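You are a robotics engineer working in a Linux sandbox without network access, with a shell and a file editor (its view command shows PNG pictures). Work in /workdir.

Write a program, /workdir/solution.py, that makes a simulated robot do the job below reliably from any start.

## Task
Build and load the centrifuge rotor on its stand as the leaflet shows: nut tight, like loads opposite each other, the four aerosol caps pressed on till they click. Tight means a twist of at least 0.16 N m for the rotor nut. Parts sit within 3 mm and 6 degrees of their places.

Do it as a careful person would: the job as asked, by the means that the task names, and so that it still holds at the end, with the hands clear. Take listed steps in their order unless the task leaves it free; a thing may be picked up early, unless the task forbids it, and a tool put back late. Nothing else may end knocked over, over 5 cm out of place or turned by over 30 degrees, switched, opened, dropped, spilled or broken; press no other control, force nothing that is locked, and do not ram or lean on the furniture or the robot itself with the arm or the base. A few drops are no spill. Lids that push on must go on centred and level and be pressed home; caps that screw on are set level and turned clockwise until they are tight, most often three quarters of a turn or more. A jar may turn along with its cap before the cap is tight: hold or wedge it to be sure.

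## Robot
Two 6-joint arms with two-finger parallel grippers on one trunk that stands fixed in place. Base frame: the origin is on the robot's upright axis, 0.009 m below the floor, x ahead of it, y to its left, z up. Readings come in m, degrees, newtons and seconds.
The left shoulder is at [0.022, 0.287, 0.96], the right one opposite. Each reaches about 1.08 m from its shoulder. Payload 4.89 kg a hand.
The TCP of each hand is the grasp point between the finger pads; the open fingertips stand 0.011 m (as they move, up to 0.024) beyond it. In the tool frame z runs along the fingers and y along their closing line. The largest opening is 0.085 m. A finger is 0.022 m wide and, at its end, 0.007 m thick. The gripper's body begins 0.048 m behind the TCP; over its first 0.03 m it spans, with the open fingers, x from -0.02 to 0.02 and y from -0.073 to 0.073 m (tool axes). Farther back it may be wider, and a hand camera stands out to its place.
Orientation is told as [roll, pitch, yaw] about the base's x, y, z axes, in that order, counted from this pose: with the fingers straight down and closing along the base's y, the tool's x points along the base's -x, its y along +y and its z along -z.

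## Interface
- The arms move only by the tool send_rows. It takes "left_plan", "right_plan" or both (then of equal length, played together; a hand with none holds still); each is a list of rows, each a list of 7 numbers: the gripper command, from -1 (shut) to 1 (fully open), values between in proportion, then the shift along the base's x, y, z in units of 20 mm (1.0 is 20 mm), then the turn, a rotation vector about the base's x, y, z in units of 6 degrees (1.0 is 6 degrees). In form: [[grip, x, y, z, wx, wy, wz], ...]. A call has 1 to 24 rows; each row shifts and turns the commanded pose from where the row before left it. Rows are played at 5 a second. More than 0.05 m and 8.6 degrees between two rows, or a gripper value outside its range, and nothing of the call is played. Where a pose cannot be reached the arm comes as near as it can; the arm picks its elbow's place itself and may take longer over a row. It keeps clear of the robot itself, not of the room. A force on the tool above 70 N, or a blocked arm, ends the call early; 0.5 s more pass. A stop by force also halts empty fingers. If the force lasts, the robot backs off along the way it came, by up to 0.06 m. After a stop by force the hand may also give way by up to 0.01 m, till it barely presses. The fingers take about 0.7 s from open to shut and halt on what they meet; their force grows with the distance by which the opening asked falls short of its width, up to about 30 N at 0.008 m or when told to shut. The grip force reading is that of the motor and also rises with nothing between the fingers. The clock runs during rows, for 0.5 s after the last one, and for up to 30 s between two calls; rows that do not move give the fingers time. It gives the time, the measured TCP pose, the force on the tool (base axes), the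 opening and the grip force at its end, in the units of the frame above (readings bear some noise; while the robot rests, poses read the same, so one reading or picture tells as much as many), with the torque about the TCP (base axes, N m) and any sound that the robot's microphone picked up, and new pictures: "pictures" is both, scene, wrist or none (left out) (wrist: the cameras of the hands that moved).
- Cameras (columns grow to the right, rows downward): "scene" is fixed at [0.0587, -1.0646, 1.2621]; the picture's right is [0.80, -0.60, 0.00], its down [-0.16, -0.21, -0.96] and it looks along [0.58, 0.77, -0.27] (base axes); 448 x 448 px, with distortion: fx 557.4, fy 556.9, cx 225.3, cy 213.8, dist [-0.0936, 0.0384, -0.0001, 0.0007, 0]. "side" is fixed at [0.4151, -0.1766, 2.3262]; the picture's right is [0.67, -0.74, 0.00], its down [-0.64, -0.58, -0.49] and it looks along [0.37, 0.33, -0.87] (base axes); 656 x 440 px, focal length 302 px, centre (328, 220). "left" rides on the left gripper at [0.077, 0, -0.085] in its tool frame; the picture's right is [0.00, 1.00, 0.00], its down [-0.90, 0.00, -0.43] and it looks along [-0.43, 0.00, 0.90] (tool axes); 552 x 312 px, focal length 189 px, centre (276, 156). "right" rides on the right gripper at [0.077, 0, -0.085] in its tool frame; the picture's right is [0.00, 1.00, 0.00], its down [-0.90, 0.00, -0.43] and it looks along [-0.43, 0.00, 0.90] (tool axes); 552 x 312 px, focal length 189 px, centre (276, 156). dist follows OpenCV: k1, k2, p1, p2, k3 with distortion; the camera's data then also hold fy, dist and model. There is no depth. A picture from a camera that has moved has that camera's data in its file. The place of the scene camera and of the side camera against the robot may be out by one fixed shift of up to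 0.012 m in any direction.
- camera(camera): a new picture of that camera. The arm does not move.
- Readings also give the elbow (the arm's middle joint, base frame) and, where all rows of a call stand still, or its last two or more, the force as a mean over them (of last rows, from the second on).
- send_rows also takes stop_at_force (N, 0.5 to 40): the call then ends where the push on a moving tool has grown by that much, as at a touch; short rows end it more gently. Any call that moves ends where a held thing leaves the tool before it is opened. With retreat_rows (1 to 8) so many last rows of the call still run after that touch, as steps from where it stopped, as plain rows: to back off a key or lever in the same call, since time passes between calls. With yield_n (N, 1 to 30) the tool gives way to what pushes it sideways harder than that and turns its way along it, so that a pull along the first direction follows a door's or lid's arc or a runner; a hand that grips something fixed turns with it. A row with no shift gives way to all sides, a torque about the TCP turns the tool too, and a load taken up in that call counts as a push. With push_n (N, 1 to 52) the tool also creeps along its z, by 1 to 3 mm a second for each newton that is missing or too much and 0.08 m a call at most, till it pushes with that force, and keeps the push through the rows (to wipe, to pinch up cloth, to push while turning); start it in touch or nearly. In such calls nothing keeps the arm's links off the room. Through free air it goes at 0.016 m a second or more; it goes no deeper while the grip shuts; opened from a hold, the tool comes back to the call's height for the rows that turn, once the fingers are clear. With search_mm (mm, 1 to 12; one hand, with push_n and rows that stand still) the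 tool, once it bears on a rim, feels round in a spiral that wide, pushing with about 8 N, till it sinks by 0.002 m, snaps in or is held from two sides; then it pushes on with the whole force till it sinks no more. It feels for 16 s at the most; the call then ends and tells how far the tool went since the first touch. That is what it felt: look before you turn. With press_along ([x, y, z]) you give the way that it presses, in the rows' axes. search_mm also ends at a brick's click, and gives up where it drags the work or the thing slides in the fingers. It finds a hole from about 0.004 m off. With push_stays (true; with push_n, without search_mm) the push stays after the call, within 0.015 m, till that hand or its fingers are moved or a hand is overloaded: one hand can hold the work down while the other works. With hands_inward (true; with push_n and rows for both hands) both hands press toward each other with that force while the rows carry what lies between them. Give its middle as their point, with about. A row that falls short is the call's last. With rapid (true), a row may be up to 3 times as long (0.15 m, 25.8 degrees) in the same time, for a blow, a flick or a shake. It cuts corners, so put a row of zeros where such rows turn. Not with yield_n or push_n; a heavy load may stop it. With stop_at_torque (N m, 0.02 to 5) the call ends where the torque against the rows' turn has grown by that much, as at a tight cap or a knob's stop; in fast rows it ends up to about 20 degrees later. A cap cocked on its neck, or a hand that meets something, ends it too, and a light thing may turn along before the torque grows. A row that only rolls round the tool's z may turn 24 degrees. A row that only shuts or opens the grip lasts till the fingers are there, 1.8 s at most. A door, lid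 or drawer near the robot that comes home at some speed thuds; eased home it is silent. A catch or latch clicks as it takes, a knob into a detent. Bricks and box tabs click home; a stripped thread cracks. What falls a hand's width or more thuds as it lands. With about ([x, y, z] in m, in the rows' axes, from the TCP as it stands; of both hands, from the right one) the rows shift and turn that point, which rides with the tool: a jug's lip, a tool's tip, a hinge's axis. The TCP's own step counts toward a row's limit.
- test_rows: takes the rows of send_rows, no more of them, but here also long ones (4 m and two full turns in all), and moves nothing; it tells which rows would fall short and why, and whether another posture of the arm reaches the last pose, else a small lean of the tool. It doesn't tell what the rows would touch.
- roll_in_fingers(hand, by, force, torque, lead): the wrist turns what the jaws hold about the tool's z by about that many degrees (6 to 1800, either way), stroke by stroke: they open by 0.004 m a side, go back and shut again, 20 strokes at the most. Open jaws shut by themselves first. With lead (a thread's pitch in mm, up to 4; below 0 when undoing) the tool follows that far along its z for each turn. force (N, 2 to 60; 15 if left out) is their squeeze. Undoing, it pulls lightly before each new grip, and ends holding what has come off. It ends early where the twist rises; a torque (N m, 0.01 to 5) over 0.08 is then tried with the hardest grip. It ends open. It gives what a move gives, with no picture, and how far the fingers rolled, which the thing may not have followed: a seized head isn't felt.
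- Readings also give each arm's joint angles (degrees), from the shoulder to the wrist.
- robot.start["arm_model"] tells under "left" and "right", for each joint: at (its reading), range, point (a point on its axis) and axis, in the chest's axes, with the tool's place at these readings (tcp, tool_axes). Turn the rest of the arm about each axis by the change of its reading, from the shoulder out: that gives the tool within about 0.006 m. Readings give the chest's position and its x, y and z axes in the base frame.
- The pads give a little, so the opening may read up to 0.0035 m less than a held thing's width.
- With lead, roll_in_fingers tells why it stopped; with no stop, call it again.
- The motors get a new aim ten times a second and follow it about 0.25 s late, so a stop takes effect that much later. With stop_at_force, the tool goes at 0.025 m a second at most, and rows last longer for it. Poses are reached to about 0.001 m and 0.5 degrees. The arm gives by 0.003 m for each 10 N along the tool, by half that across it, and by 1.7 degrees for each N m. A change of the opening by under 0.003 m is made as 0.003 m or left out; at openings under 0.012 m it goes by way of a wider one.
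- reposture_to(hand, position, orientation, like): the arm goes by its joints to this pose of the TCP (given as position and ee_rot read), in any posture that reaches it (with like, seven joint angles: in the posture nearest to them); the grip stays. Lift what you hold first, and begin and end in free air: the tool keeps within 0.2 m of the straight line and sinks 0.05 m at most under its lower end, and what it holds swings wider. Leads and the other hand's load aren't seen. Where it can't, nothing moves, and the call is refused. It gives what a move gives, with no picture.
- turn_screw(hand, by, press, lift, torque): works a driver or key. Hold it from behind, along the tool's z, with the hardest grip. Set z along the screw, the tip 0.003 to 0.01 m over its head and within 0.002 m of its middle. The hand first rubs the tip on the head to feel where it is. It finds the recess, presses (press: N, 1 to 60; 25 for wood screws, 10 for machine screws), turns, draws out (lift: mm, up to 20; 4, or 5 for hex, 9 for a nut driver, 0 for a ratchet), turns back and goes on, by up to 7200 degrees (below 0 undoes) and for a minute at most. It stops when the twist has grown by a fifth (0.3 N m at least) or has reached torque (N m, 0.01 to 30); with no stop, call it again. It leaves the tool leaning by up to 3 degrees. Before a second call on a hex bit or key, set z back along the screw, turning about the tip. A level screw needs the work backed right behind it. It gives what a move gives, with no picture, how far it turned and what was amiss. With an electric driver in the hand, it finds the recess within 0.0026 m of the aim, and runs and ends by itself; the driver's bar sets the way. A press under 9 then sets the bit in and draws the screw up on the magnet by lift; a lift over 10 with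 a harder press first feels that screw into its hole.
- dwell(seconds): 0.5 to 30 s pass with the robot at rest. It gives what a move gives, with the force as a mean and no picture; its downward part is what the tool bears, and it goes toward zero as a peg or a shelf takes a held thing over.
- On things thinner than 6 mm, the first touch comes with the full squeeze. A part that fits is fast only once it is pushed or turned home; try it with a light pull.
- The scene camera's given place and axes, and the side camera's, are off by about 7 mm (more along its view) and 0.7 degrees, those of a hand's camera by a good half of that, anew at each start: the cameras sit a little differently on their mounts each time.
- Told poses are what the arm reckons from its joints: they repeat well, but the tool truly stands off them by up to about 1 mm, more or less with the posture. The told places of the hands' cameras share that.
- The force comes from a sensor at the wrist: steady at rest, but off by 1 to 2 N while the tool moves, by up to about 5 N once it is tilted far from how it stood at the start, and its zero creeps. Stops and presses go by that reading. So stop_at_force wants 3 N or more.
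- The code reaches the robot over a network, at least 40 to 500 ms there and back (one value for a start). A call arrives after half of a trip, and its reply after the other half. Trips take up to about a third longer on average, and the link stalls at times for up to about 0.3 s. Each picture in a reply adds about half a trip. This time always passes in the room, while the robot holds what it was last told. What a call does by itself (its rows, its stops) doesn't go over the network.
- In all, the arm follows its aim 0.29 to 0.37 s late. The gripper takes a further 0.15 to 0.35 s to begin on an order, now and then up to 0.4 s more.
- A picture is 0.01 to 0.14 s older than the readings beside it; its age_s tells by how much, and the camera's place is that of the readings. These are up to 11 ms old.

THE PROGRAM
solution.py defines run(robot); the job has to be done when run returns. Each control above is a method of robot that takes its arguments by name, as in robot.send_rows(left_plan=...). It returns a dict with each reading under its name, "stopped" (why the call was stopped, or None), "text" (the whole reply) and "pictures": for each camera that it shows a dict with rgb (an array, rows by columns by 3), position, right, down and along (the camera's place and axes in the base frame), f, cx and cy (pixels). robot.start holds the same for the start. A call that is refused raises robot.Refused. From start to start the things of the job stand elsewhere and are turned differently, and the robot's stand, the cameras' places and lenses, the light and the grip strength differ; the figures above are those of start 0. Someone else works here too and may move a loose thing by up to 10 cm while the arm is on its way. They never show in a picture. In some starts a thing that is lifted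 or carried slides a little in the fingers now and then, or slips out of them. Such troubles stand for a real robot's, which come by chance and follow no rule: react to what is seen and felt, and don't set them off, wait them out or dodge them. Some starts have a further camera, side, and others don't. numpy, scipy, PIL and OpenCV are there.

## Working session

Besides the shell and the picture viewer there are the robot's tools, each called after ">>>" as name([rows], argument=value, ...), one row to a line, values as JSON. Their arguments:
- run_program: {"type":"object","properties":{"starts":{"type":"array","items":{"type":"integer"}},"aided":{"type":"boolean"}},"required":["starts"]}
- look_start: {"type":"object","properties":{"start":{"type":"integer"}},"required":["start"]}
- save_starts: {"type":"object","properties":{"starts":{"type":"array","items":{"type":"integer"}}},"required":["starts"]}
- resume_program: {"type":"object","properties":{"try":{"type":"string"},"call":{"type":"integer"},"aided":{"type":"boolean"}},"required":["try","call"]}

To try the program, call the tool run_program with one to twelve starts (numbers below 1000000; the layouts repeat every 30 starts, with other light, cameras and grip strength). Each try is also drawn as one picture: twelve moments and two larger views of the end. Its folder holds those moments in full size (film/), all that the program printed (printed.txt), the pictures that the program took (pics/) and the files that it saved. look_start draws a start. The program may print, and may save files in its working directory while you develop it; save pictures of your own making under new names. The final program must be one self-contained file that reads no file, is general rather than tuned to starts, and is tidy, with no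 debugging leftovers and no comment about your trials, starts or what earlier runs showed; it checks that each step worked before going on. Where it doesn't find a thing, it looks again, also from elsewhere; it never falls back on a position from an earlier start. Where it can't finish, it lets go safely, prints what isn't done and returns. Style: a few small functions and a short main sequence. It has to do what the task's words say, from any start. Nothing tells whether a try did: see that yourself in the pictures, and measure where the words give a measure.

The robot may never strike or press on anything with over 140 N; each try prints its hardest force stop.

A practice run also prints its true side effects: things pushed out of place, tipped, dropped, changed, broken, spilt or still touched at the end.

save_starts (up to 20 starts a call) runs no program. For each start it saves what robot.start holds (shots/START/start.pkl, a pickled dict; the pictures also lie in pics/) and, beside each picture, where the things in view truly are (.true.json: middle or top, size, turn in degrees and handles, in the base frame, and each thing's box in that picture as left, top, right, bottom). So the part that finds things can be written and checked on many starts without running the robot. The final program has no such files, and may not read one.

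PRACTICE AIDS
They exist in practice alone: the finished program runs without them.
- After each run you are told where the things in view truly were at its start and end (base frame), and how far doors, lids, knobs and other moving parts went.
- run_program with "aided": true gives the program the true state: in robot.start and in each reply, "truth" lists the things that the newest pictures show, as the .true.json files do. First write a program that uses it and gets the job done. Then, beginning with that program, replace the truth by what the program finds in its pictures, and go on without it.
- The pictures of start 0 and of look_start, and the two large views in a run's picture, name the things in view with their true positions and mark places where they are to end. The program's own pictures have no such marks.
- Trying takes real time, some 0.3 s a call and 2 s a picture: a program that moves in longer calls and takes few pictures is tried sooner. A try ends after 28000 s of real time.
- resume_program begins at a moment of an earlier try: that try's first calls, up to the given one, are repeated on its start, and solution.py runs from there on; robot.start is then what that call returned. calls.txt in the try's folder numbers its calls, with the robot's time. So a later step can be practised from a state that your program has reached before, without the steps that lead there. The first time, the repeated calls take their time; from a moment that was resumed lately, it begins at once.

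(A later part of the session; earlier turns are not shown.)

```bash
cd /workdir/dev; cat src/1_* src/2_* src/3_*
```

```text
"""Builds and loads a swing-out centrifuge rotor.

The hand cameras find each part by fitting its edge model to their pictures. A small planner picks
hand, grasp and path, and sets a part down in between where one grasp won't do. Places are 4 x 4
poses in the bench frame: the base frame, raised so that the bench top is at z = 0.
"""
from collections import Counter, namedtuple
from contextlib import suppress
from copy import copy
from functools import cached_property, lru_cache
from itertools import chain, product, zip_longest
from operator import itemgetter

import cv2
import numpy as np
from numpy.linalg import inv, norm
from scipy.spatial.transform import Rotation

X, Y, Z = np.eye(3)
MM = 0.001
FIRST = itemgetter(0)


# ---------------------------------------------------------------- geometry

def shift(p):
    T = np.eye(4)
    T[:3, 3] = p
    return T


def nudge(x):
    """Pose from a shift and a rotation vector."""
    T = shift(x[:3])
    T[:3, :3] = cv2.Rodrigues(np.array(x[3:6], float))[0]
    return T


def turn(axis, degrees):
    return nudge([0, 0, 0, *(axis * np.radians(degrees))])


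def gap(A, B):
    """Shift and rotation vector (degrees) that take pose A to pose B."""
    return B[:3, 3] - A[:3, 3], Rotation.from_matrix(B[:3, :3] @ A[:3, :3].T).as_rotvec(degrees=True)


def apply(T, points):
    return points @ T[:3, :3].T + T[:3, 3]


def apply_each(poses, points):
    return points @ poses[:, :3, :3].transpose(0, 2, 1) + poses[:, None, :3, 3]


def unit(v):
    return v / (norm(v, axis=-1, keepdims=True) + 1e-12)


def dot(a, b):
    return (a * b).sum(-1)


def grid(*axes):
    return np.stack(np.meshgrid(*axes, indexing="ij"), -1).reshape(-1, len(axes)).astype(float)


class Prism:
    """Convex prism (given in mm) as edge samples and bounding planes; without a top, a drawn line."""

    def __init__(self, outline, foot, top=None, at=np.eye(4)):
        a = np.c_[outline, np.zeros(len(outline))] * MM
        b, up = np.roll(a, -1, 0), np.tile(Z, (len(a), 1))
        side, low = unit(np.cross(b - a, Z)), foot * MM * Z
        self.solid = top is not None
        edges = [(a + low, b + low, up, up, True)]
        if self.solid:
            high = top * MM * Z
            edges = [(a + low, b + low, side, -up, True), (a + high, b + high, side, up, True),
                     (a + low, a + high, side, np.roll(side, 1, 0), len(a) < 9)]
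            normals = np.r_[side, [Z, -Z]] @ at[:3, :3].T
            self.planes = np.c_[normals, np.r_[dot(side, a), high[2], -low[2]] + normals @ at[:3, 3]]
        rows = [(p + t * (q - p), unit(q - p), m, n, np.full(3, sharp))
                for *ends, sharp in edges for p, q, m, n in zip(*ends)
                for t in np.linspace(0, 1, 2 * int(norm(q - p) / 0.002 + 1) + 1)[1::2]]
        self.samples = np.array(rows)
        self.samples[:, :4] = self.samples[:, :4] @ at[:3, :3].T
        self.samples[:, 0] += at[:3, 3]


def box(size_x, size_y, foot, top=None, x=0.0, y=0.0, **kw):
    corners = np.array([[-1, -1], [1, -1], [1, 1], [-1, 1]])
    return Prism(corners * [size_x / 2, size_y / 2] + [x, y], foot, top, **kw)


def disc(diameter, foot, top=None, y=0.0, **kw):
    n = 4 * round(3 + diameter / 12)
    t = np.arange(n) * 2 * np.pi / n
    radius = diameter / 2 / np.cos(np.pi / n) ** 0.7
    return Prism(radius * np.c_[np.cos(t), np.sin(t)] + [0, y], foot, top, **kw)


class Shape:
    """Union of prisms."""

    def __init__(self, *prisms):
        planes = [p.planes for p in prisms if p.solid]
        self.planes = np.concatenate(planes).astype(np.float32)
        self.firsts = np.cumsum([0] + [len(p) for p in planes[:-1]])
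        samples = np.random.default_rng(0).permutation(np.concatenate([p.samples for p in prisms]))
        p, _, m, n, sharp = samples.transpose(1, 0, 2)
        filled = sum(self.distance(p + 2e-4 * d) < -1e-5 for d in (m + n, m - n, n - m))
        real = np.where(sharp[:, 0] > 0, filled % 2 == 0, filled == 0)
        self.points, self.tangents, self.face_a, self.face_b, sharp = samples[real].transpose(1, 0, 2)
        self.sharp = sharp[:, 0] > 0
        self.centre = (p.min(0) + p.max(0)) / 2
        self.radius = norm(p - self.centre, axis=1).max()

    def heights(self, points):
        return points.astype(np.float32) @ self.planes[:, :3].T - self.planes[:, 3]

    def distance(self, points):
        return np.maximum.reduceat(self.heights(points), self.firsts, -1).min(-1)

    def hides(self, points, eye):
        """For each point, whether the shape lies between it and the eye."""
        ray = unit(points - eye)
        hidden = norm(self.centre - eye - ray * (ray @ (self.centre - eye))[:, None], axis=1) < self.radius
        if hidden.any():
            a, b = self.heights(points[hidden]) + 2e-4, self.heights(eye) + 2e-4
            t = a / np.where(a == b, 1e-9, a - b)
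            enter = np.maximum.reduceat(np.where(a >= b, t, 0), self.firsts, 1)
            leave = np.minimum.reduceat(np.where(a < b, t, 1), self.firsts, 1)
            hidden[hidden] = (enter < leave).any(1)
        return hidden

    def facing(self, eye):
        """Indices of the samples on edges and outlines that are turned to the eye."""
        a, b = dot(eye - self.points, self.face_a) > 0, dot(eye - self.points, self.face_b) > 0
        return np.flatnonzero(np.where(self.sharp, a | b, a ^ b))


# ---------------------------------------------------------------- the parts

class Kind:
    """A sort of part. Its frame has z up through its middle, with the origin at its foot.

    folds: order of its symmetry about z (0: round); paint: half widths and height range (mm) of the
    piece that has its colour; widths: across x and y at its top and, if they differ, lower down;
    depth: how far below its top the fingers reach; entry: how far above its seat it first meets the
    rotor; short: how far above its seat the fingers have to let it go.
    """

    def __init__(self, name, shape, colour, paint, folds, widths=(), depth=0, entry=0, short=0, foot=0):
        self.name, self.shape, self.colour, self.folds = name, shape, colour, folds
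        self.widths, self.depth, self.entry, self.short = np.array(widths) * MM, depth * MM, entry * MM, short * MM
        self.height = 2 * shape.centre[2]
        x, y, low, high = np.array(paint) * MM
        self.paint = grid([-x, 0, x], [-y, 0, y], [low, (low + high) / 2, high])
        self.span = 0.007 + 0.6 * y
        self.upright = shift(foot * MM * Z)

    def resting(self, R):
        """The pose in which it lies on the bench when turned by R, its middle over the origin."""
        middle = apply(R, self.shape.centre)
        return shift([-middle[0], -middle[1], -apply(R, self.shape.points)[:, 2].min()]) @ R

    @cached_property
    def rests(self):
        """The ways it can lie, the usual one first."""
        if self in (STAND, CROSS):
            return [self.upright]
        if self in TUBES:
            return [self.upright, self.resting(turn(Y, 89))]
        a, b = (87, 79) if self is BUCKET else (90, 90)
        flat, edge, over = (self.resting(R) for R in (turn(Y, a), turn(X, b), turn(Y, 180)))
        return [self.upright, flat, over] if self is NUT else [self.upright, flat, edge, over]


def cross_shape():
    outlines = ([(34.7, 0), (67.5, 0), (67.5, 18.4), (64.7, 22), (34.7, 22)],
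                [(67.5, 0), (76.6, 0), (76.6, 11), (67.5, 11)],
                [(76.6, 0), (87.8, 0), (87.8, 22), (79.4, 22), (76.6, 18.4)])
    prongs = [Prism(outline, -3.7, 3.7, at=turn(Z, angle) @ shift(side * MM * Y) @ turn(X, 90))
              for angle, side, outline in product((0, 90, 180, 270), (-31, 31), outlines)]
    return Shape(disc(33.7, 22, 46), disc(8.2, 46), box(69.4, 69.4, 0, 22), *prongs)


def adapter_kind(colour, bore, places):
    shape = Shape(box(28.7, 44.7, 2.7, 83), box(22, 38, 0, 2.7), *(disc(bore, 83, y=y) for y in places))
    return Kind(colour + " adapter", shape, colour, (11, 19, 8, 80), 2, (28.7, 44.7), depth=18, entry=69, short=7.5)


def tube_kind(colour, body, head, neck, length, entry):
    shape = Shape(disc(head, neck, length), disc(body, body / 3, neck), disc(body / 2, 0, body / 3))
    paint = (head / 4, head / 4, neck + 4, length - 3)
    return Kind(colour + " tube", shape, colour, paint, 0, (head, head, body, body), depth=20, entry=entry, foot=4)


PIVOT = shift(52.3 * MM * Z)
SPINDLE = box(14, 14, 50, 63.2), disc(7.8, 63.2, 109.5)
DRIVE = Kind("drive", Shape(*SPINDLE), "grey", (0, 0, 0, 0), 4)
STAND = Kind("stand", Shape(disc(214.7, 0, 11), disc(200, 11, 13.4), disc(34, 13.4, 50), *SPINDLE),
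             "grey", (62, 62, 11, 13), 4)
CROSS = Kind("cross", cross_shape(), "black", (27, 27, 8, 20), 4, (35, 35), depth=20, entry=60)
NUT = Kind("nut", Shape(disc(20, 0, 4), disc(32.5, 4, 20), disc(21.7, 20), disc(8, 20)), "blue", (9, 9, 6, 18), 0,
           (33, 33), depth=16, entry=6)
BUCKET = Kind("bucket", Shape(box(35.3, 51.2, 0, 74), box(30.5, 46.8, 74), box(41.6, 58, 62.5, 66.4),
                              disc(8, -34.8, 34.8, at=PIVOT @ turn(X, 90))),
              "metal", (13, 20, 20, 72), 2, (41.6, 58, 35.3, 51.2), depth=16, entry=58, short=2.5)
YELLOW_ADAPTER, RED_ADAPTER = ADAPTERS = adapter_kind("yellow", 13.9, (-11.5, 11.5)), adapter_kind("red", 17, (0,))
YELLOW_TUBE, RED_TUBE = TUBES = (tube_kind("yellow", 13.3, 15.9, 65.5, 84, 52),
                                 tube_kind("red", 16.4, 19.3, 89.4, 109, 70))
CAP = Kind("cap", Shape(box(42.1, 58, 0, 69)), "clear", (14, 22, 8, 61), 2, (42, 58), depth=28, entry=60)
RACK = Kind("rack", Shape(box(250, 34, 0, 40)), "grey", (0, 0, 0, 0), 2)
STOCK = {STAND: 1, CROSS: 1, YELLOW_ADAPTER: 2, RED_ADAPTER: 2, RED_TUBE: 2, YELLOW_TUBE: 4, NUT: 1, BUCKET: 4, CAP: 4}


class Part:
    """A thing and where it is; it moves along with its holder, a hand or another part."""

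    def __init__(self, kind, T, holder=None):
        self.kind, self.shape, self.holder = kind, kind.shape, holder
        self.T = self.picked_at = T
        self.fast, self.mouth_seen = False, 0

    @property
    def T(self):
        return self.holder.T @ self.local if self.holder else self.local

    @T.setter
    def T(self, T):
        self.local = inv(self.holder.T) @ T if self.holder else T

    @property
    def middle(self):
        return apply(self.T, self.shape.centre)

    def distance(self, points):
        return self.shape.distance(apply(inv(self.T), points))

    def pass_to(self, holder):
        T, self.holder = self.T, holder
        self.T = T


def fingertip(opening):
    """How far beyond the TCP the fingers end."""
    return -0.031 + 0.055 * np.sqrt(1 - ((opening / 2 - 0.0052) / 0.057) ** 2)


@lru_cache(None)
def gripper_shape(opening_mm):
    """What of the gripper may block its camera's view, in the tool frame."""
    tip, half = fingertip(opening_mm * MM) / MM, opening_mm / 2
    finger = [(half, tip - 45), (half + 20, tip - 45), (half + 16, tip - 14), (half + 9, tip + 1), (half, tip + 1)]
    links = [(10, -100), (60, -100), (half + 32, tip - 46), (half + 4, tip - 44), (10, -62)]
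    return Shape(box(42, 80, -140, -47), *(Prism(outline, -width, width, at=turn(Z, side) @ turn(X, 90))
                                           for outline, width in ((finger, 12), (links, 20)) for side in (90, -90)))


# ---------------------------------------------------------------- pictures

class View:
    """A hand camera's picture, with its edge and colour maps."""

    def __init__(self, arm, picture):
        self.arm, self.rgb = arm, picture["rgb"]
        self.f, self.centre = picture["f"], np.array([picture["cx"], picture["cy"]]) - 0.5
        self.told = shift(picture["position"])
        self.told[:3, :3] = Rotation.from_matrix(np.c_[picture["right"], picture["down"], picture["along"]]).as_matrix()
        self.gripper, self.tool = gripper_shape(round(arm.opening / MM)), arm.told

    @property
    def T(self):
        return shift(-self.arm.origin) @ self.told @ self.arm.mount

    def carried_along(self):
        """The same picture as if taken from where the hand is now: true to what the hand holds."""
        view = copy(self)
        view.told, view.unblocked = self.arm.told @ inv(self.tool) @ self.told, np.ones(self.rgb.shape[:2], bool)
        return view

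    def as_then(self, things):
        """The things, with the one in the hand where it was when the picture was taken."""
        tool = shift(-self.arm.origin) @ self.tool
        return [Part(t.kind, tool @ t.local) if t.holder is self.arm else t for t in things]

    def project(self, points, T=np.eye(4)):
        q = apply(inv(self.T) @ T, points)
        return self.f * q[..., :2] / np.maximum(q[..., 2:], 1e-3) + self.centre

    def inside(self, uv):
        return ((uv > 3) & (uv < np.array(self.rgb.shape[1::-1]) - 4)).all(-1)

    def pixels(self, uv):
        uv = np.clip(uv + 0.5, 0, np.array(self.rgb.shape[1::-1]) - 1).astype(int)
        return uv[..., 1], uv[..., 0]

    def shows(self, points, things=()):
        """Which points are in the picture and hidden neither by the gripper nor by the things."""
        uv, eye = self.project(points), self.T[:3, 3]
        seen = self.inside(uv) & self.unblocked[self.pixels(uv)]
        for thing in things:
            back = inv(thing.T)
            seen[seen] = ~thing.shape.hides(apply(back, points[seen]), apply(back, eye))
        return seen

    def covered(self, things):
        """The pixels that the things take up."""
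        mask = np.zeros(self.rgb.shape[:2], np.uint8)
        for thing in things:
            uv = self.project(thing.shape.points, thing.T)
            if self.inside(uv).any() and abs(uv).max() < 3000:
                cv2.fillConvexPoly(mask, cv2.convexHull(np.round(uv).astype(np.int32)), 1)
        return cv2.dilate(mask, np.ones((5, 5))) > 0

    @cached_property
    def unblocked(self):
        rows, columns = self.rgb.shape[:2]
        vu = grid(np.arange(1, rows, 3), np.arange(1, columns, 3))
        camera = inv(self.tool) @ self.told @ self.arm.mount
        ends = apply(camera, np.c_[(vu[:, ::-1] - self.centre) / self.f, np.ones(len(vu))])
        hidden = self.gripper.hides(ends, camera[:3, 3]).reshape(len(range(1, rows, 3)), -1)
        return cv2.resize(hidden.astype(np.float32), (columns, rows)) < 0.2

    @cached_property
    def lab(self):
        return cv2.GaussianBlur(cv2.cvtColor(self.rgb.astype(np.float32) / 255, cv2.COLOR_RGB2Lab), (0, 0), 0.6)

    @cached_property
    def slopes(self):
        """For twelve directions, how clearly an edge runs across them at or next to each pixel."""
        gx, gy = (cv2.Sobel(self.lab, -1, *order, scale=1 / 8) for order in ((1, 0), (0, 1)))
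        xx, xy, yy = (cv2.GaussianBlur(dot(a, b), (0, 0), 0.6) for a, b in ((gx, gx), (gx, gy), (gy, gy)))
        power, maps = xx + yy + 1e-6, []
        strength = power / (power + 1.5 + 0.5 * cv2.GaussianBlur(power, (0, 0), 3))
        for t in np.arange(12) * np.pi / 12:
            c, s = float(np.cos(t)), float(np.sin(t))
            aligned = (c * c * xx + 2 * c * s * xy + s * s * yy) / power
            maps.append(cv2.GaussianBlur(255 * strength * cv2.pow(aligned, 6), (0, 0), 0.8).astype(np.uint8))
        return np.array(maps)

    @cached_property
    def tint(self):
        """Logarithm of each colour channel over that of the white bench."""
        image = np.log(cv2.GaussianBlur(self.rgb.astype(np.float32), (0, 0), 1) + 8)
        spots = grid(np.arange(0.62, 1.1, 0.012), np.arange(-0.45, 0.45, 0.012), [0])
        bench = image[self.pixels(self.project(spots[self.shows(spots)]))]
        bench = bench if len(bench) > 20 else image[::8, ::8].reshape(-1, 3)
        white = np.median(bench[bench.min(1) >= np.median(bench.min(1))], 0)
        self.arm.casts.append(white - white[1])
        return image - white[1] - np.median(self.arm.casts, 0)

    @cached_property
    def colours(self):
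        r, g, b = self.tint.transpose(2, 0, 1)
        blue = ((b - r > 0.42) & (b - g > 0.24)).astype(np.uint8)
        for contour in cv2.findContours(blue, cv2.RETR_EXTERNAL, cv2.CHAIN_APPROX_SIMPLE)[0]:
            cv2.fillConvexPoly(blue, cv2.convexHull(contour), 1)
        neutral = abs(b - r) < 0.22 - 0.1 * g
        glinting = cv2.morphologyEx(g, cv2.MORPH_GRADIENT, np.ones((9, 9))) > 0.3
        return {"red": (r - g > 0.45) & (g - b < 0.5 * (r - g)), "yellow": (g - b > 0.35) & (r - g < 0.4) & (r > g),
                "blue": blue > 0, "clear": (b - r > 0.12) & (b - r < 0.7) & (b - g > 0.04),
                "black": (g < -0.7) & (abs(g - r) < 0.25), "grey": neutral & (g < -0.14) & (g > -0.8),
                "metal": neutral * np.maximum(np.minimum(-g, 1) * (g < -0.14), 0.4 * glinting)}

    def nearest_edges(self, uv, normals, reach):
        """Offset along each normal to the likeliest edge, and how clear (0 to 1) that edge is."""
        s = np.arange(-np.ceil(reach) - 1.5, np.ceil(reach) + 1.6, 0.5)
        line = (uv[:, None] + s[:, None] * normals[:, None]).astype(np.float32)
        along = (normals[:, None, ::-1] * [1, -1]).astype(np.float32)
        profile = sum(cv2.remap(self.lab, line + k * along, None, cv2.INTER_CUBIC, borderMode=cv2.BORDER_REPLICATE)
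                      for k in (-1, 0, 1)) / 3
        g, s = norm(profile[:, 2:] - profile[:, :-2], axis=2), s[2:-2]
        peaks = g[:, 1:-1] * ((g[:, 1:-1] >= g[:, :-2]) & (g[:, 1:-1] > g[:, 2:]))
        i, k = np.arange(len(uv)), (np.sqrt(peaks) * np.exp(-(s / reach) ** 2)).argmax(1)
        a, b, c = g[i, k], g[i, k + 1], g[i, k + 2]
        offset = s[k] + np.clip((a - c) / (a - 2 * b + c - 1e-6), -1, 1) / 4
        return offset, peaks[i, k] ** 2 / (peaks[i, k] ** 2 + 4)


class Outline:
    """The edge samples of a part that a view should show."""

    def __init__(self, view, part, things=(), most=400):
        self.view, self.part = view, part
        shape, eye = part.shape, apply(inv(part.T), view.T[:3, 3])
        i = shape.facing(eye)[:most]
        i = i[~shape.hides(shape.points[i], eye)]
        opaque = [t for t in things if t is not part and t.kind is not CAP]
        seen = view.shows(apply(part.T, shape.points[i]), opaque)
        self.points, self.tangents = shape.points[i[seen]], shape.tangents[i[seen]]
        self.share = seen.sum() / max(len(seen), 1)
        self.weight = self.share / max(norm(eye - shape.centre), 0.2) ** 2
        self.slack = max(1, 0.13 / norm(eye - self.points, axis=1).min(initial=1))

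    def trace(self):
        """Places in the picture and the normals there."""
        uv, ahead = self.view.project(np.array([self.points, self.points + 1e-4 * self.tangents]), self.part.T)
        return uv, unit(ahead - uv)[:, ::-1] * [1, -1]

    def likeness(self, offsets):
        """How well it lies on edges after each of these shifts, in the picture or in space."""
        uv, normals = self.trace()
        bins = np.round(np.arctan2(normals[:, 1], normals[:, 0]) * 12 / np.pi).astype(int) % 12
        if offsets.shape[1] == 2:
            moved = uv + offsets[:, None]
        else:
            moved = self.view.project(apply(self.part.T, self.points) + offsets[:, None])
        return self.view.slopes[(bins, *self.view.pixels(moved))].mean(1) / 255

    def match(self, reach):
        """Pairs the samples with edges; over a long reach, by sliding the whole outline."""
        uv, self.normals = self.trace()
        if reach > 6:
            offsets = grid(*[np.arange(-reach, reach + 1)] * 2)
            scores = self.likeness(offsets) * (1 - 0.1 * dot(offsets, offsets) / reach ** 2)
            self.targets, self.clarity = uv + offsets[scores.argmax()], np.full(len(uv), scores.max() ** 2)
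        else:
            offset, self.clarity = self.view.nearest_edges(uv, self.normals, reach)
            self.targets = uv + offset[:, None] * self.normals

    def misses(self):
        return dot(self.view.project(self.points, self.part.T) - self.targets, self.normals)

    def support(self):
        """The share of it that lies right on an edge."""
        self.match(1.5 * self.slack)
        return np.mean(self.clarity * (abs(self.misses()) < 0.8 * self.slack))


def outlines(views, parts, things=(), most=400):
    every = (Outline(view, part, things, most) for view in views for part in parts
             if view.inside(view.project(part.shape.points[:40], part.T)).sum() > 4)
    return [o for o in every if o.share > 0.15 and len(o.points) > 8]


def fit(lines, place, spread, reaches):
    """Adjusts the numbers that place() takes, each zero give or take its spread, till the outlines lie on edges."""
    spread = np.asarray(spread, float)
    x, free = np.zeros(len(spread)), np.eye(len(spread))[spread > 0]

    def misses(x):
        place(x * spread)
        return np.concatenate([o.misses() for o in lines])

    for reach in reaches if lines else ():
        for o in lines:
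            o.match(reach)
        trust = np.concatenate([o.clarity * min(1, 80 * o.share / len(o.points)) for o in lines])
        r, step = misses(x), np.zeros(len(free))
        J = np.array([misses(x + 1e-3 * e) - r for e in free]).T / 1e-3
        for width in np.array([2, 1.4, 1, 1, 1]) * 0.3 * reach:
            w = trust / (1 + ((r + J @ step) / width) ** 2) ** 2
            step = -np.linalg.solve(J.T @ (J * w[:, None]) + np.eye(len(free)), J.T @ (w * r) + free @ x)
        x = x + step @ free
        place(x * spread)


def refine(part, lines, frame, spread, reaches=(4, 3, 2, 1.5)):
    """Fits a part's pose; the spread is for shifts along and turns about the axes of the frame."""
    before = inv(frame) @ part.T

    def place(x):
        part.T = frame @ nudge(x) @ before

    fit(lines, place, spread, reaches)


def support(lines):
    return np.average([o.support() for o in lines], weights=[o.weight for o in lines]) if lines else 0.0
```

```bash
cd /workdir/dev; cat src/4_* src/5_*
```

```text
# ---------------------------------------------------------------- finding the parts

SLIDING, TUMBLING = (0.01, 0.01, 0, 0, 0, 0.2), (0.01, 0.01, 0.01, 0.2, 0.2, 0.2)
BENCH_X, BENCH_Y = np.arange(0.5, 1.18, 0.005), np.arange(-0.65, 0.7, 0.005)
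FOUND, SURE = 0.42, 0.6


def colour_share(views, kind, T, things=()):
    """How much of the part's painted piece shows its colour."""
    points, hits = apply(T, kind.paint), []
    for view in views:
        hits.extend(view.colours[kind.colour][view.pixels(view.project(points[view.shows(points, things)]))])
    return np.count_nonzero(hits) / max(len(hits), 1)


def colour_spots(views, kind, rest, count, things=(), heights=(0,)):
    """Places over the bench, other than the things', at which the views agree on the kind's colour."""
    alike = [t for t in things if kind.colour in (t.kind.colour, "grey", "metal")]
    paint = apply(rest, kind.paint)
    cells = grid(BENCH_X, BENCH_Y, np.add.outer(heights, [paint[:, 2].min(), paint[:, 2].max()]).ravel())
    votes, voters = np.zeros(len(cells)), np.full(len(cells), 0.3)
    for view in views:
        weight = view.shows(cells) * np.minimum(1, 0.12 / dot(cells - view.T[:3, 3], cells - view.T[:3, 3]))
        pixels = view.pixels(view.project(cells))
        free = ~view.covered(alike)[pixels]
        votes += weight * free * view.colours[kind.colour][pixels]
        voters += weight * np.where(free, 1, 0.4)
    share = (votes / voters).reshape(len(BENCH_X), len(BENCH_Y), -1, 2).prod(3)
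    size = max(1.0, np.ptp(paint[:, :2], axis=0).mean() / 0.015)
    score = np.atleast_3d(cv2.GaussianBlur(share, (0, 0), size) - 0.8 * cv2.GaussianBlur(share, (0, 0), size + 3))
    spots = []
    while len(spots) < count and score.max() > 0.03:
        i, j, k = np.unravel_index(score.argmax(), score.shape)
        spots.append(np.array([BENCH_X[i], BENCH_Y[j], paint[:, 2].mean() + heights[k]]))
        distance = np.hypot(BENCH_X[:, None] - BENCH_X[i], BENCH_Y - BENCH_Y[j])
        score *= np.interp(distance / kind.span, [1.3, 1.4, 3], [0, 0.6, 1])[..., None]
    return spots


def turned_poses(kind, rest, spot):
    """The part in each of its distinct turns about the upright, with its painted piece at the spot."""
    standing = abs(rest[2, 2]) > 0.9
    span = (360 / kind.folds if kind.folds else 1) if standing else 180 if kind is CAP else 360
    centred = shift(-apply(rest, kind.paint).mean(0) * [1, 1, 0]) @ rest
    step = 4 if kind is CROSS or kind in TUBES else 10
    return [shift(spot * [1, 1, 0]) @ turn(Z, yaw) @ centred for yaw in np.arange(0, span, step)]


def best_views(views, spot, things, count):
    probes = spot + grid([-0.02, 0.02], [-0.02, 0.02], [-0.005, 0.02])
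    worth = [view.shows(probes, things).mean() ** 2 / norm(view.T[:3, 3] - spot) for view in views]
    return [views[i] for i in np.argsort(worth)[::-1][:count] if worth[i] > 0.3 * max(worth)]


def match_at(views, kind, poses, things):
    """The part as it fits the pictures best when slid a little from one of the poses, and a score for it."""
    spot = apply(poses[0], kind.paint).mean(0)
    views = best_views(views, spot, things, 4)
    moves = grid(*[np.arange(-kind.span, kind.span, 0.002)] * 2, [0])
    best, part = 0.0, Part(kind, poses[0])
    for T in poses:
        lines = outlines(views[:3], [Part(kind, T)], most=400 if kind is CROSS else 90)
        scores = sum(o.share * o.likeness(o.view.project(spot + moves) - o.view.project(spot)) for o in lines)
        scores = scores / (0.3 + sum(o.share for o in lines))
        if np.max(scores) > best:
            best, part.T = scores.max(), shift(moves[scores.argmax()]) @ T
    refine(part, outlines(views, [part], things), shift(part.middle), SLIDING, (7, 4, 3, 2, 1.5))
    return presence(views, part, things), part


def rough_matches(views, kind, poses):
    """Parts in the poses, the likeliest first, by views that needn't quite agree on their place."""
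    offsets = grid(*[np.arange(-12, 13, 1.5)] * 2)
    views = best_views(views, apply(poses[0], kind.paint).mean(0), (), 4)
    return sorted((Part(kind, T) for T in poses), key=lambda part: -sum(
        o.share * o.likeness(offsets).max() for o in outlines(views, [part], most=400 if kind is CROSS else 90)))


def match_tumbled(views, kind, spot, things):
    """As match_at, for a part that may lean on or lie on top of other things."""
    turns = Rotation.random(2000, 0).as_rotvec()
    poses = [nudge([*spot, *spin]) @ shift(-kind.paint.mean(0)) for spin in turns]
    views, parts = best_views(views, spot, things, 4), rough_matches(views, kind, poses)
    for count, reaches in ((40, (14, 6, 5, 4)), (15, (5, 4, 3)), (5, (3, 2, 1.5))):
        for part in parts[:count]:
            refine(part, outlines(views, [part], things), shift(part.middle), TUMBLING, reaches)
        parts = sorted(parts[:count], key=lambda part: -presence(views, part, things))
    above_bench = apply(parts[0].T, kind.shape.points)[:, 2].min() > -0.003
    return presence(views, parts[0], things) * above_bench, parts[0]


def presence(views, part, things):
    """How surely (0 to 1) the views show the part at its place."""
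    others = [t for t in things if t is not part]
    return support(outlines(views, [part], others)) * min(1, 1.4 * colour_share(views, part.kind, part.T, others))


def credibility(views, part):
    """From 0 to 1: how well the views see a place; clutter looks like anything from afar or from one side."""
    weights = sorted(o.weight for o in outlines(views, [part]))
    return min(1, 0.5 + sum(weights[-4:-1]) / 30)


def mouth_evidence(view, part, things):
    """From -1 to 1: how clearly the view shows a cap or an adapter open at the end where it should be.

    A cap's open end shows one blue wall less than its closed one. An adapter's shows dark bores.
    """
    sight = view.T[:3, 3] - part.middle
    slant, others = unit(sight) @ part.T[:3, 2], [t for t in things if t is not part]
    face = grid(np.linspace(-0.011, 0.011, 7), np.linspace(-0.018, 0.018, 11), [0])
    near, far = (apply(part.T, face + part.kind.height * Z * top) for top in (slant > 0, slant < 0))
    if part.kind is CAP:
        blueness, free = view.tint[..., 2] - view.tint[..., 0], ~view.covered(others)
        ends = [view.pixels(view.project(end[view.shows(end)])) for end in (near, far)]
        near, far = (np.log(np.maximum(blueness[end][free[end]], 0.03)) for end in ends)
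        if not 0.42 < abs(slant) < 0.88 or min(len(near), len(far)) < 30:
            return 0
        top_near = (np.median(near) - np.median(far) + 0.33) / 0.6
    else:
        if abs(slant) < 0.42 or view.shows(near, others).mean() < 0.9:
            return 0
        light = view.tint[..., 0][view.pixels(view.project(near))].reshape(7, 11)
        top_near = ((light[0] + light[6]) / 2 - light[3]).max() / 0.15 - 1
    return np.clip(top_near, -1, 1) * np.sign(slant) * min(1, 0.15 / dot(sight, sight))


def flip(part):
    part.T = part.T @ shift(part.kind.height * Z) @ turn(Y, 180)


def calibrate(arms, views, parts, reaches):
    """Fits the cameras' mounts and the bench's height, along with the parts that show them."""
    mounts, origins, poses = [a.mount for a in arms], [a.origin for a in arms], [p.T for p in parts]

    def place(x):
        for arm, mount, origin, change in zip(arms, mounts, origins, x[1:19].reshape(2, 9)):
            arm.mount, arm.origin = mount @ nudge(change), origin + change[6:] + x[0] * Z
        for part, T, (dx, dy, yaw) in zip(parts, poses, x[19:].reshape(-1, 3)):
            part.T = T @ nudge([dx, dy, 0, 0, 0, yaw])

    lines = [o for o in outlines(views, parts, parts, most=250) if o.share > 0.5 and o.weight > 3]
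    spread = [0.01] + 2 * (3 * [0.005] + 3 * [0.01] + 3 * [2e-4]) + len(parts) * [0.01, 0.01, 0.1]
    fit(lines, place, spread, reaches)
    return support(lines)


# ---------------------------------------------------------------- the arms

DOWN = turn(Y, 180)
FINGER_PLAY, WIDE = 0.011, 0.085
UPPER_ARM, FOREARM, WRIST_ASIDE, WRIST_LINK, HAND = 0.425, 0.392, 0.134, 0.1, 0.242
LOWEST, HIGHEST = np.array([-80, -40, 14, -50, 22, -170]), np.array([80, 100, 150, 260, 158, 170])


class Trouble(Exception):
    """A step didn't work."""


class Arm:
    def __init__(self, robot, name):
        self.robot, self.name = robot, name
        self.mirror = np.array([1, 1 if name == "left" else -1, 1])
        self.foot = np.add(robot.start["arm_model"][name]["point"][0], robot.start["chest position"])
        self.mount, self.origin, self.casts = np.eye(4), np.array([0, 0, 0.74]), []
        self.heard, self.gripped = "", 0
        self.read(robot.start)
        self.aim, self.arrivals, self.wanted = self.told, 1, self.opening

    def read(self, reply):
        self.stopped, self.heard = reply["stopped"], self.heard + reply.get("heard", "")
        self.opening, self.squeeze = reply[self.name + "_opening"], reply[self.name + "_grasp_force"]
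        self.force, self.moment = np.array(reply[self.name + "_force"]), np.array(reply[self.name + "_moment"])
        self.told = shift(reply[self.name + "_position"])
        self.told[:3, :3] = Rotation.from_euler("xyz", reply[self.name + "_ee_rot"], degrees=True).as_matrix()
        self.told = self.told @ DOWN

    @property
    def T(self):
        return shift(-self.origin) @ self.told

    @property
    def shoulder(self):
        return self.foot - self.origin

    @np.errstate(invalid="ignore")
    def joints(self, poses):
        """Joint angles for tool poses, elbow up; NaN where out of reach."""
        x, z = poses[:, :3, 0] * self.mirror, poses[:, :3, 2] * self.mirror
        wrist = (poses[:, :3, 3] - self.shoulder) * self.mirror - HAND * z
        heading = np.arctan2(wrist[:, 1], wrist[:, 0]) + np.arcsin(WRIST_ASIDE / norm(wrist[:, :2], axis=1))
        out = np.c_[np.cos(heading), np.sin(heading), 0 * heading]
        across = np.cross(Z, out)
        link = unit(np.cross(z, across))
        far, high = dot(wrist - WRIST_LINK * link, out), (wrist - WRIST_LINK * link)[:, 2]
        elbow = np.arccos((far ** 2 + high ** 2 - UPPER_ARM ** 2 - FOREARM ** 2) / (2 * UPPER_ARM * FOREARM))
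        lean = np.arctan2(far, high) - np.arctan2(FOREARM * np.sin(elbow), UPPER_ARM + FOREARM * np.cos(elbow))
        pitch = lean + elbow + np.arctan2(link[:, 2], dot(link, out))
        roll = np.arctan2(dot(np.cross(link, x), z), -dot(link, x))
        q = np.degrees(np.c_[-heading, lean, elbow, pitch, np.arccos(-dot(z, across)), roll])
        q[~((q > LOWEST) & (q < HIGHEST)).all(1)] = np.nan
        return q

    def reaches(self, poses):
        return ~np.isnan(self.joints(np.reshape(poses, (-1, 4, 4)))[:, 0])

    def links(self, q):
        """Tool poses for joint angles, and for each some points along the wrist and forearm."""
        swing, lean, elbow, pitch, yaw, roll = np.radians(q).T[..., None]
        out, across = np.cos(swing) * X - np.sin(swing) * Y, np.sin(swing) * X + np.cos(swing) * Y

        def towards(angle):
            return np.sin(angle) * out + np.cos(angle) * Z

        link, forearm = towards(lean + elbow - pitch + np.pi / 2), towards(lean + elbow)
        corner = UPPER_ARM * towards(lean) + FOREARM * forearm - WRIST_ASIDE * across
        z = -np.cos(yaw) * across + np.sin(yaw) * np.cross(across, link)
        x = -np.cos(roll) * link + np.sin(roll) * np.cross(z, link)
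        points = [corner + d * link for d in (-0.025, 0.04)] + [corner + d * across for d in (0.06, 0.15)]
        points += [corner + 0.127 * across - d * forearm for d in (0, 0.07, 0.14, 0.21)]
        poses = np.tile(np.eye(4), (len(q), 1, 1))
        x, z = x * self.mirror, z * self.mirror
        tcp = (corner + WRIST_LINK * link) * self.mirror + HAND * z + self.shoulder
        poses[:, :3] = np.stack([x, np.cross(z, x), z, tcp], 2)
        return poses, np.stack(points, 1) * self.mirror + self.shoulder

    def send(self, steps, **options):
        """Plays steps (shift, turn in degrees) and keeps track of the commanded pose. True if all were played."""
        grip = min(1, self.wanted / 0.0425 - 1)
        rows = [[float(v) for v in (grip, *(move / 0.02), *(spin / 6))] for move, spin in steps]
        try:
            self.read(self.robot.send_rows(**{self.name + "_plan": rows}, **options))
        except self.robot.Refused as refusal:
            raise Trouble(f"a move was refused: {refusal}") from refusal
        for move, spin in steps:
            self.move_aim(move, spin)
        move, spin = gap(self.aim, self.told)
        astray = self.stopped or "push_n" in options or norm(move) > 0.003
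        self.arrivals = 0 if astray else min(self.arrivals + 1, 5)
        self.move_aim(move / max(self.arrivals, 1), spin / max(self.arrivals, 1))
        if self.opening < 0.7 * self.gripped or self.gripped and "left the tool" in (self.stopped or ""):
            self.gripped = 0
            raise Trouble("the part slipped out of the fingers")
        return not self.stopped

    def move_aim(self, move, spin):
        place = self.aim[:3, 3]
        self.aim = nudge([*(place + move), *np.radians(spin)]) @ shift(-place) @ self.aim

    def follow(self, poses, pace=0.04, **options):
        """Goes through the poses in straight lines. False if something stopped the arm."""
        steps, last = [], shift(-self.origin) @ self.aim
        for pose in poses:
            move, spin = gap(last, pose)
            count = int(max(norm(move) / pace, norm(spin) / 8.4)) + 1
            steps, last = steps + count * [(move / count, spin / count)], pose
        return all(self.send(steps[i:i + 24], **options) for i in range(0, len(steps), 24))

    def stay(self, rows=1, **options):
        return self.send(rows * [(np.zeros(3), np.zeros(3))], **options)

    def push(self, force, rows=3, **options):
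        """Bears straight down with this force."""
        self.stay(rows, push_n=float(np.clip(force, 1, 52)), press_along=[0, 0, -1], **options)

    def grip(self, width, more=0):
        self.wanted = 0
        self.stay()
        if not -0.0045 < self.opening - width < 0.0045 + more:
            raise Trouble("the fingers didn't close on the part")
        self.gripped = width

    def let_go(self):
        self.gripped, self.wanted = 0, max(self.opening, 0.005) + FINGER_PLAY
        self.stay()

    def look(self):
        reply = self.robot.camera(camera=self.name)
        self.heard += reply.get("heard", "")
        return View(self, reply["pictures"][self.name])
```

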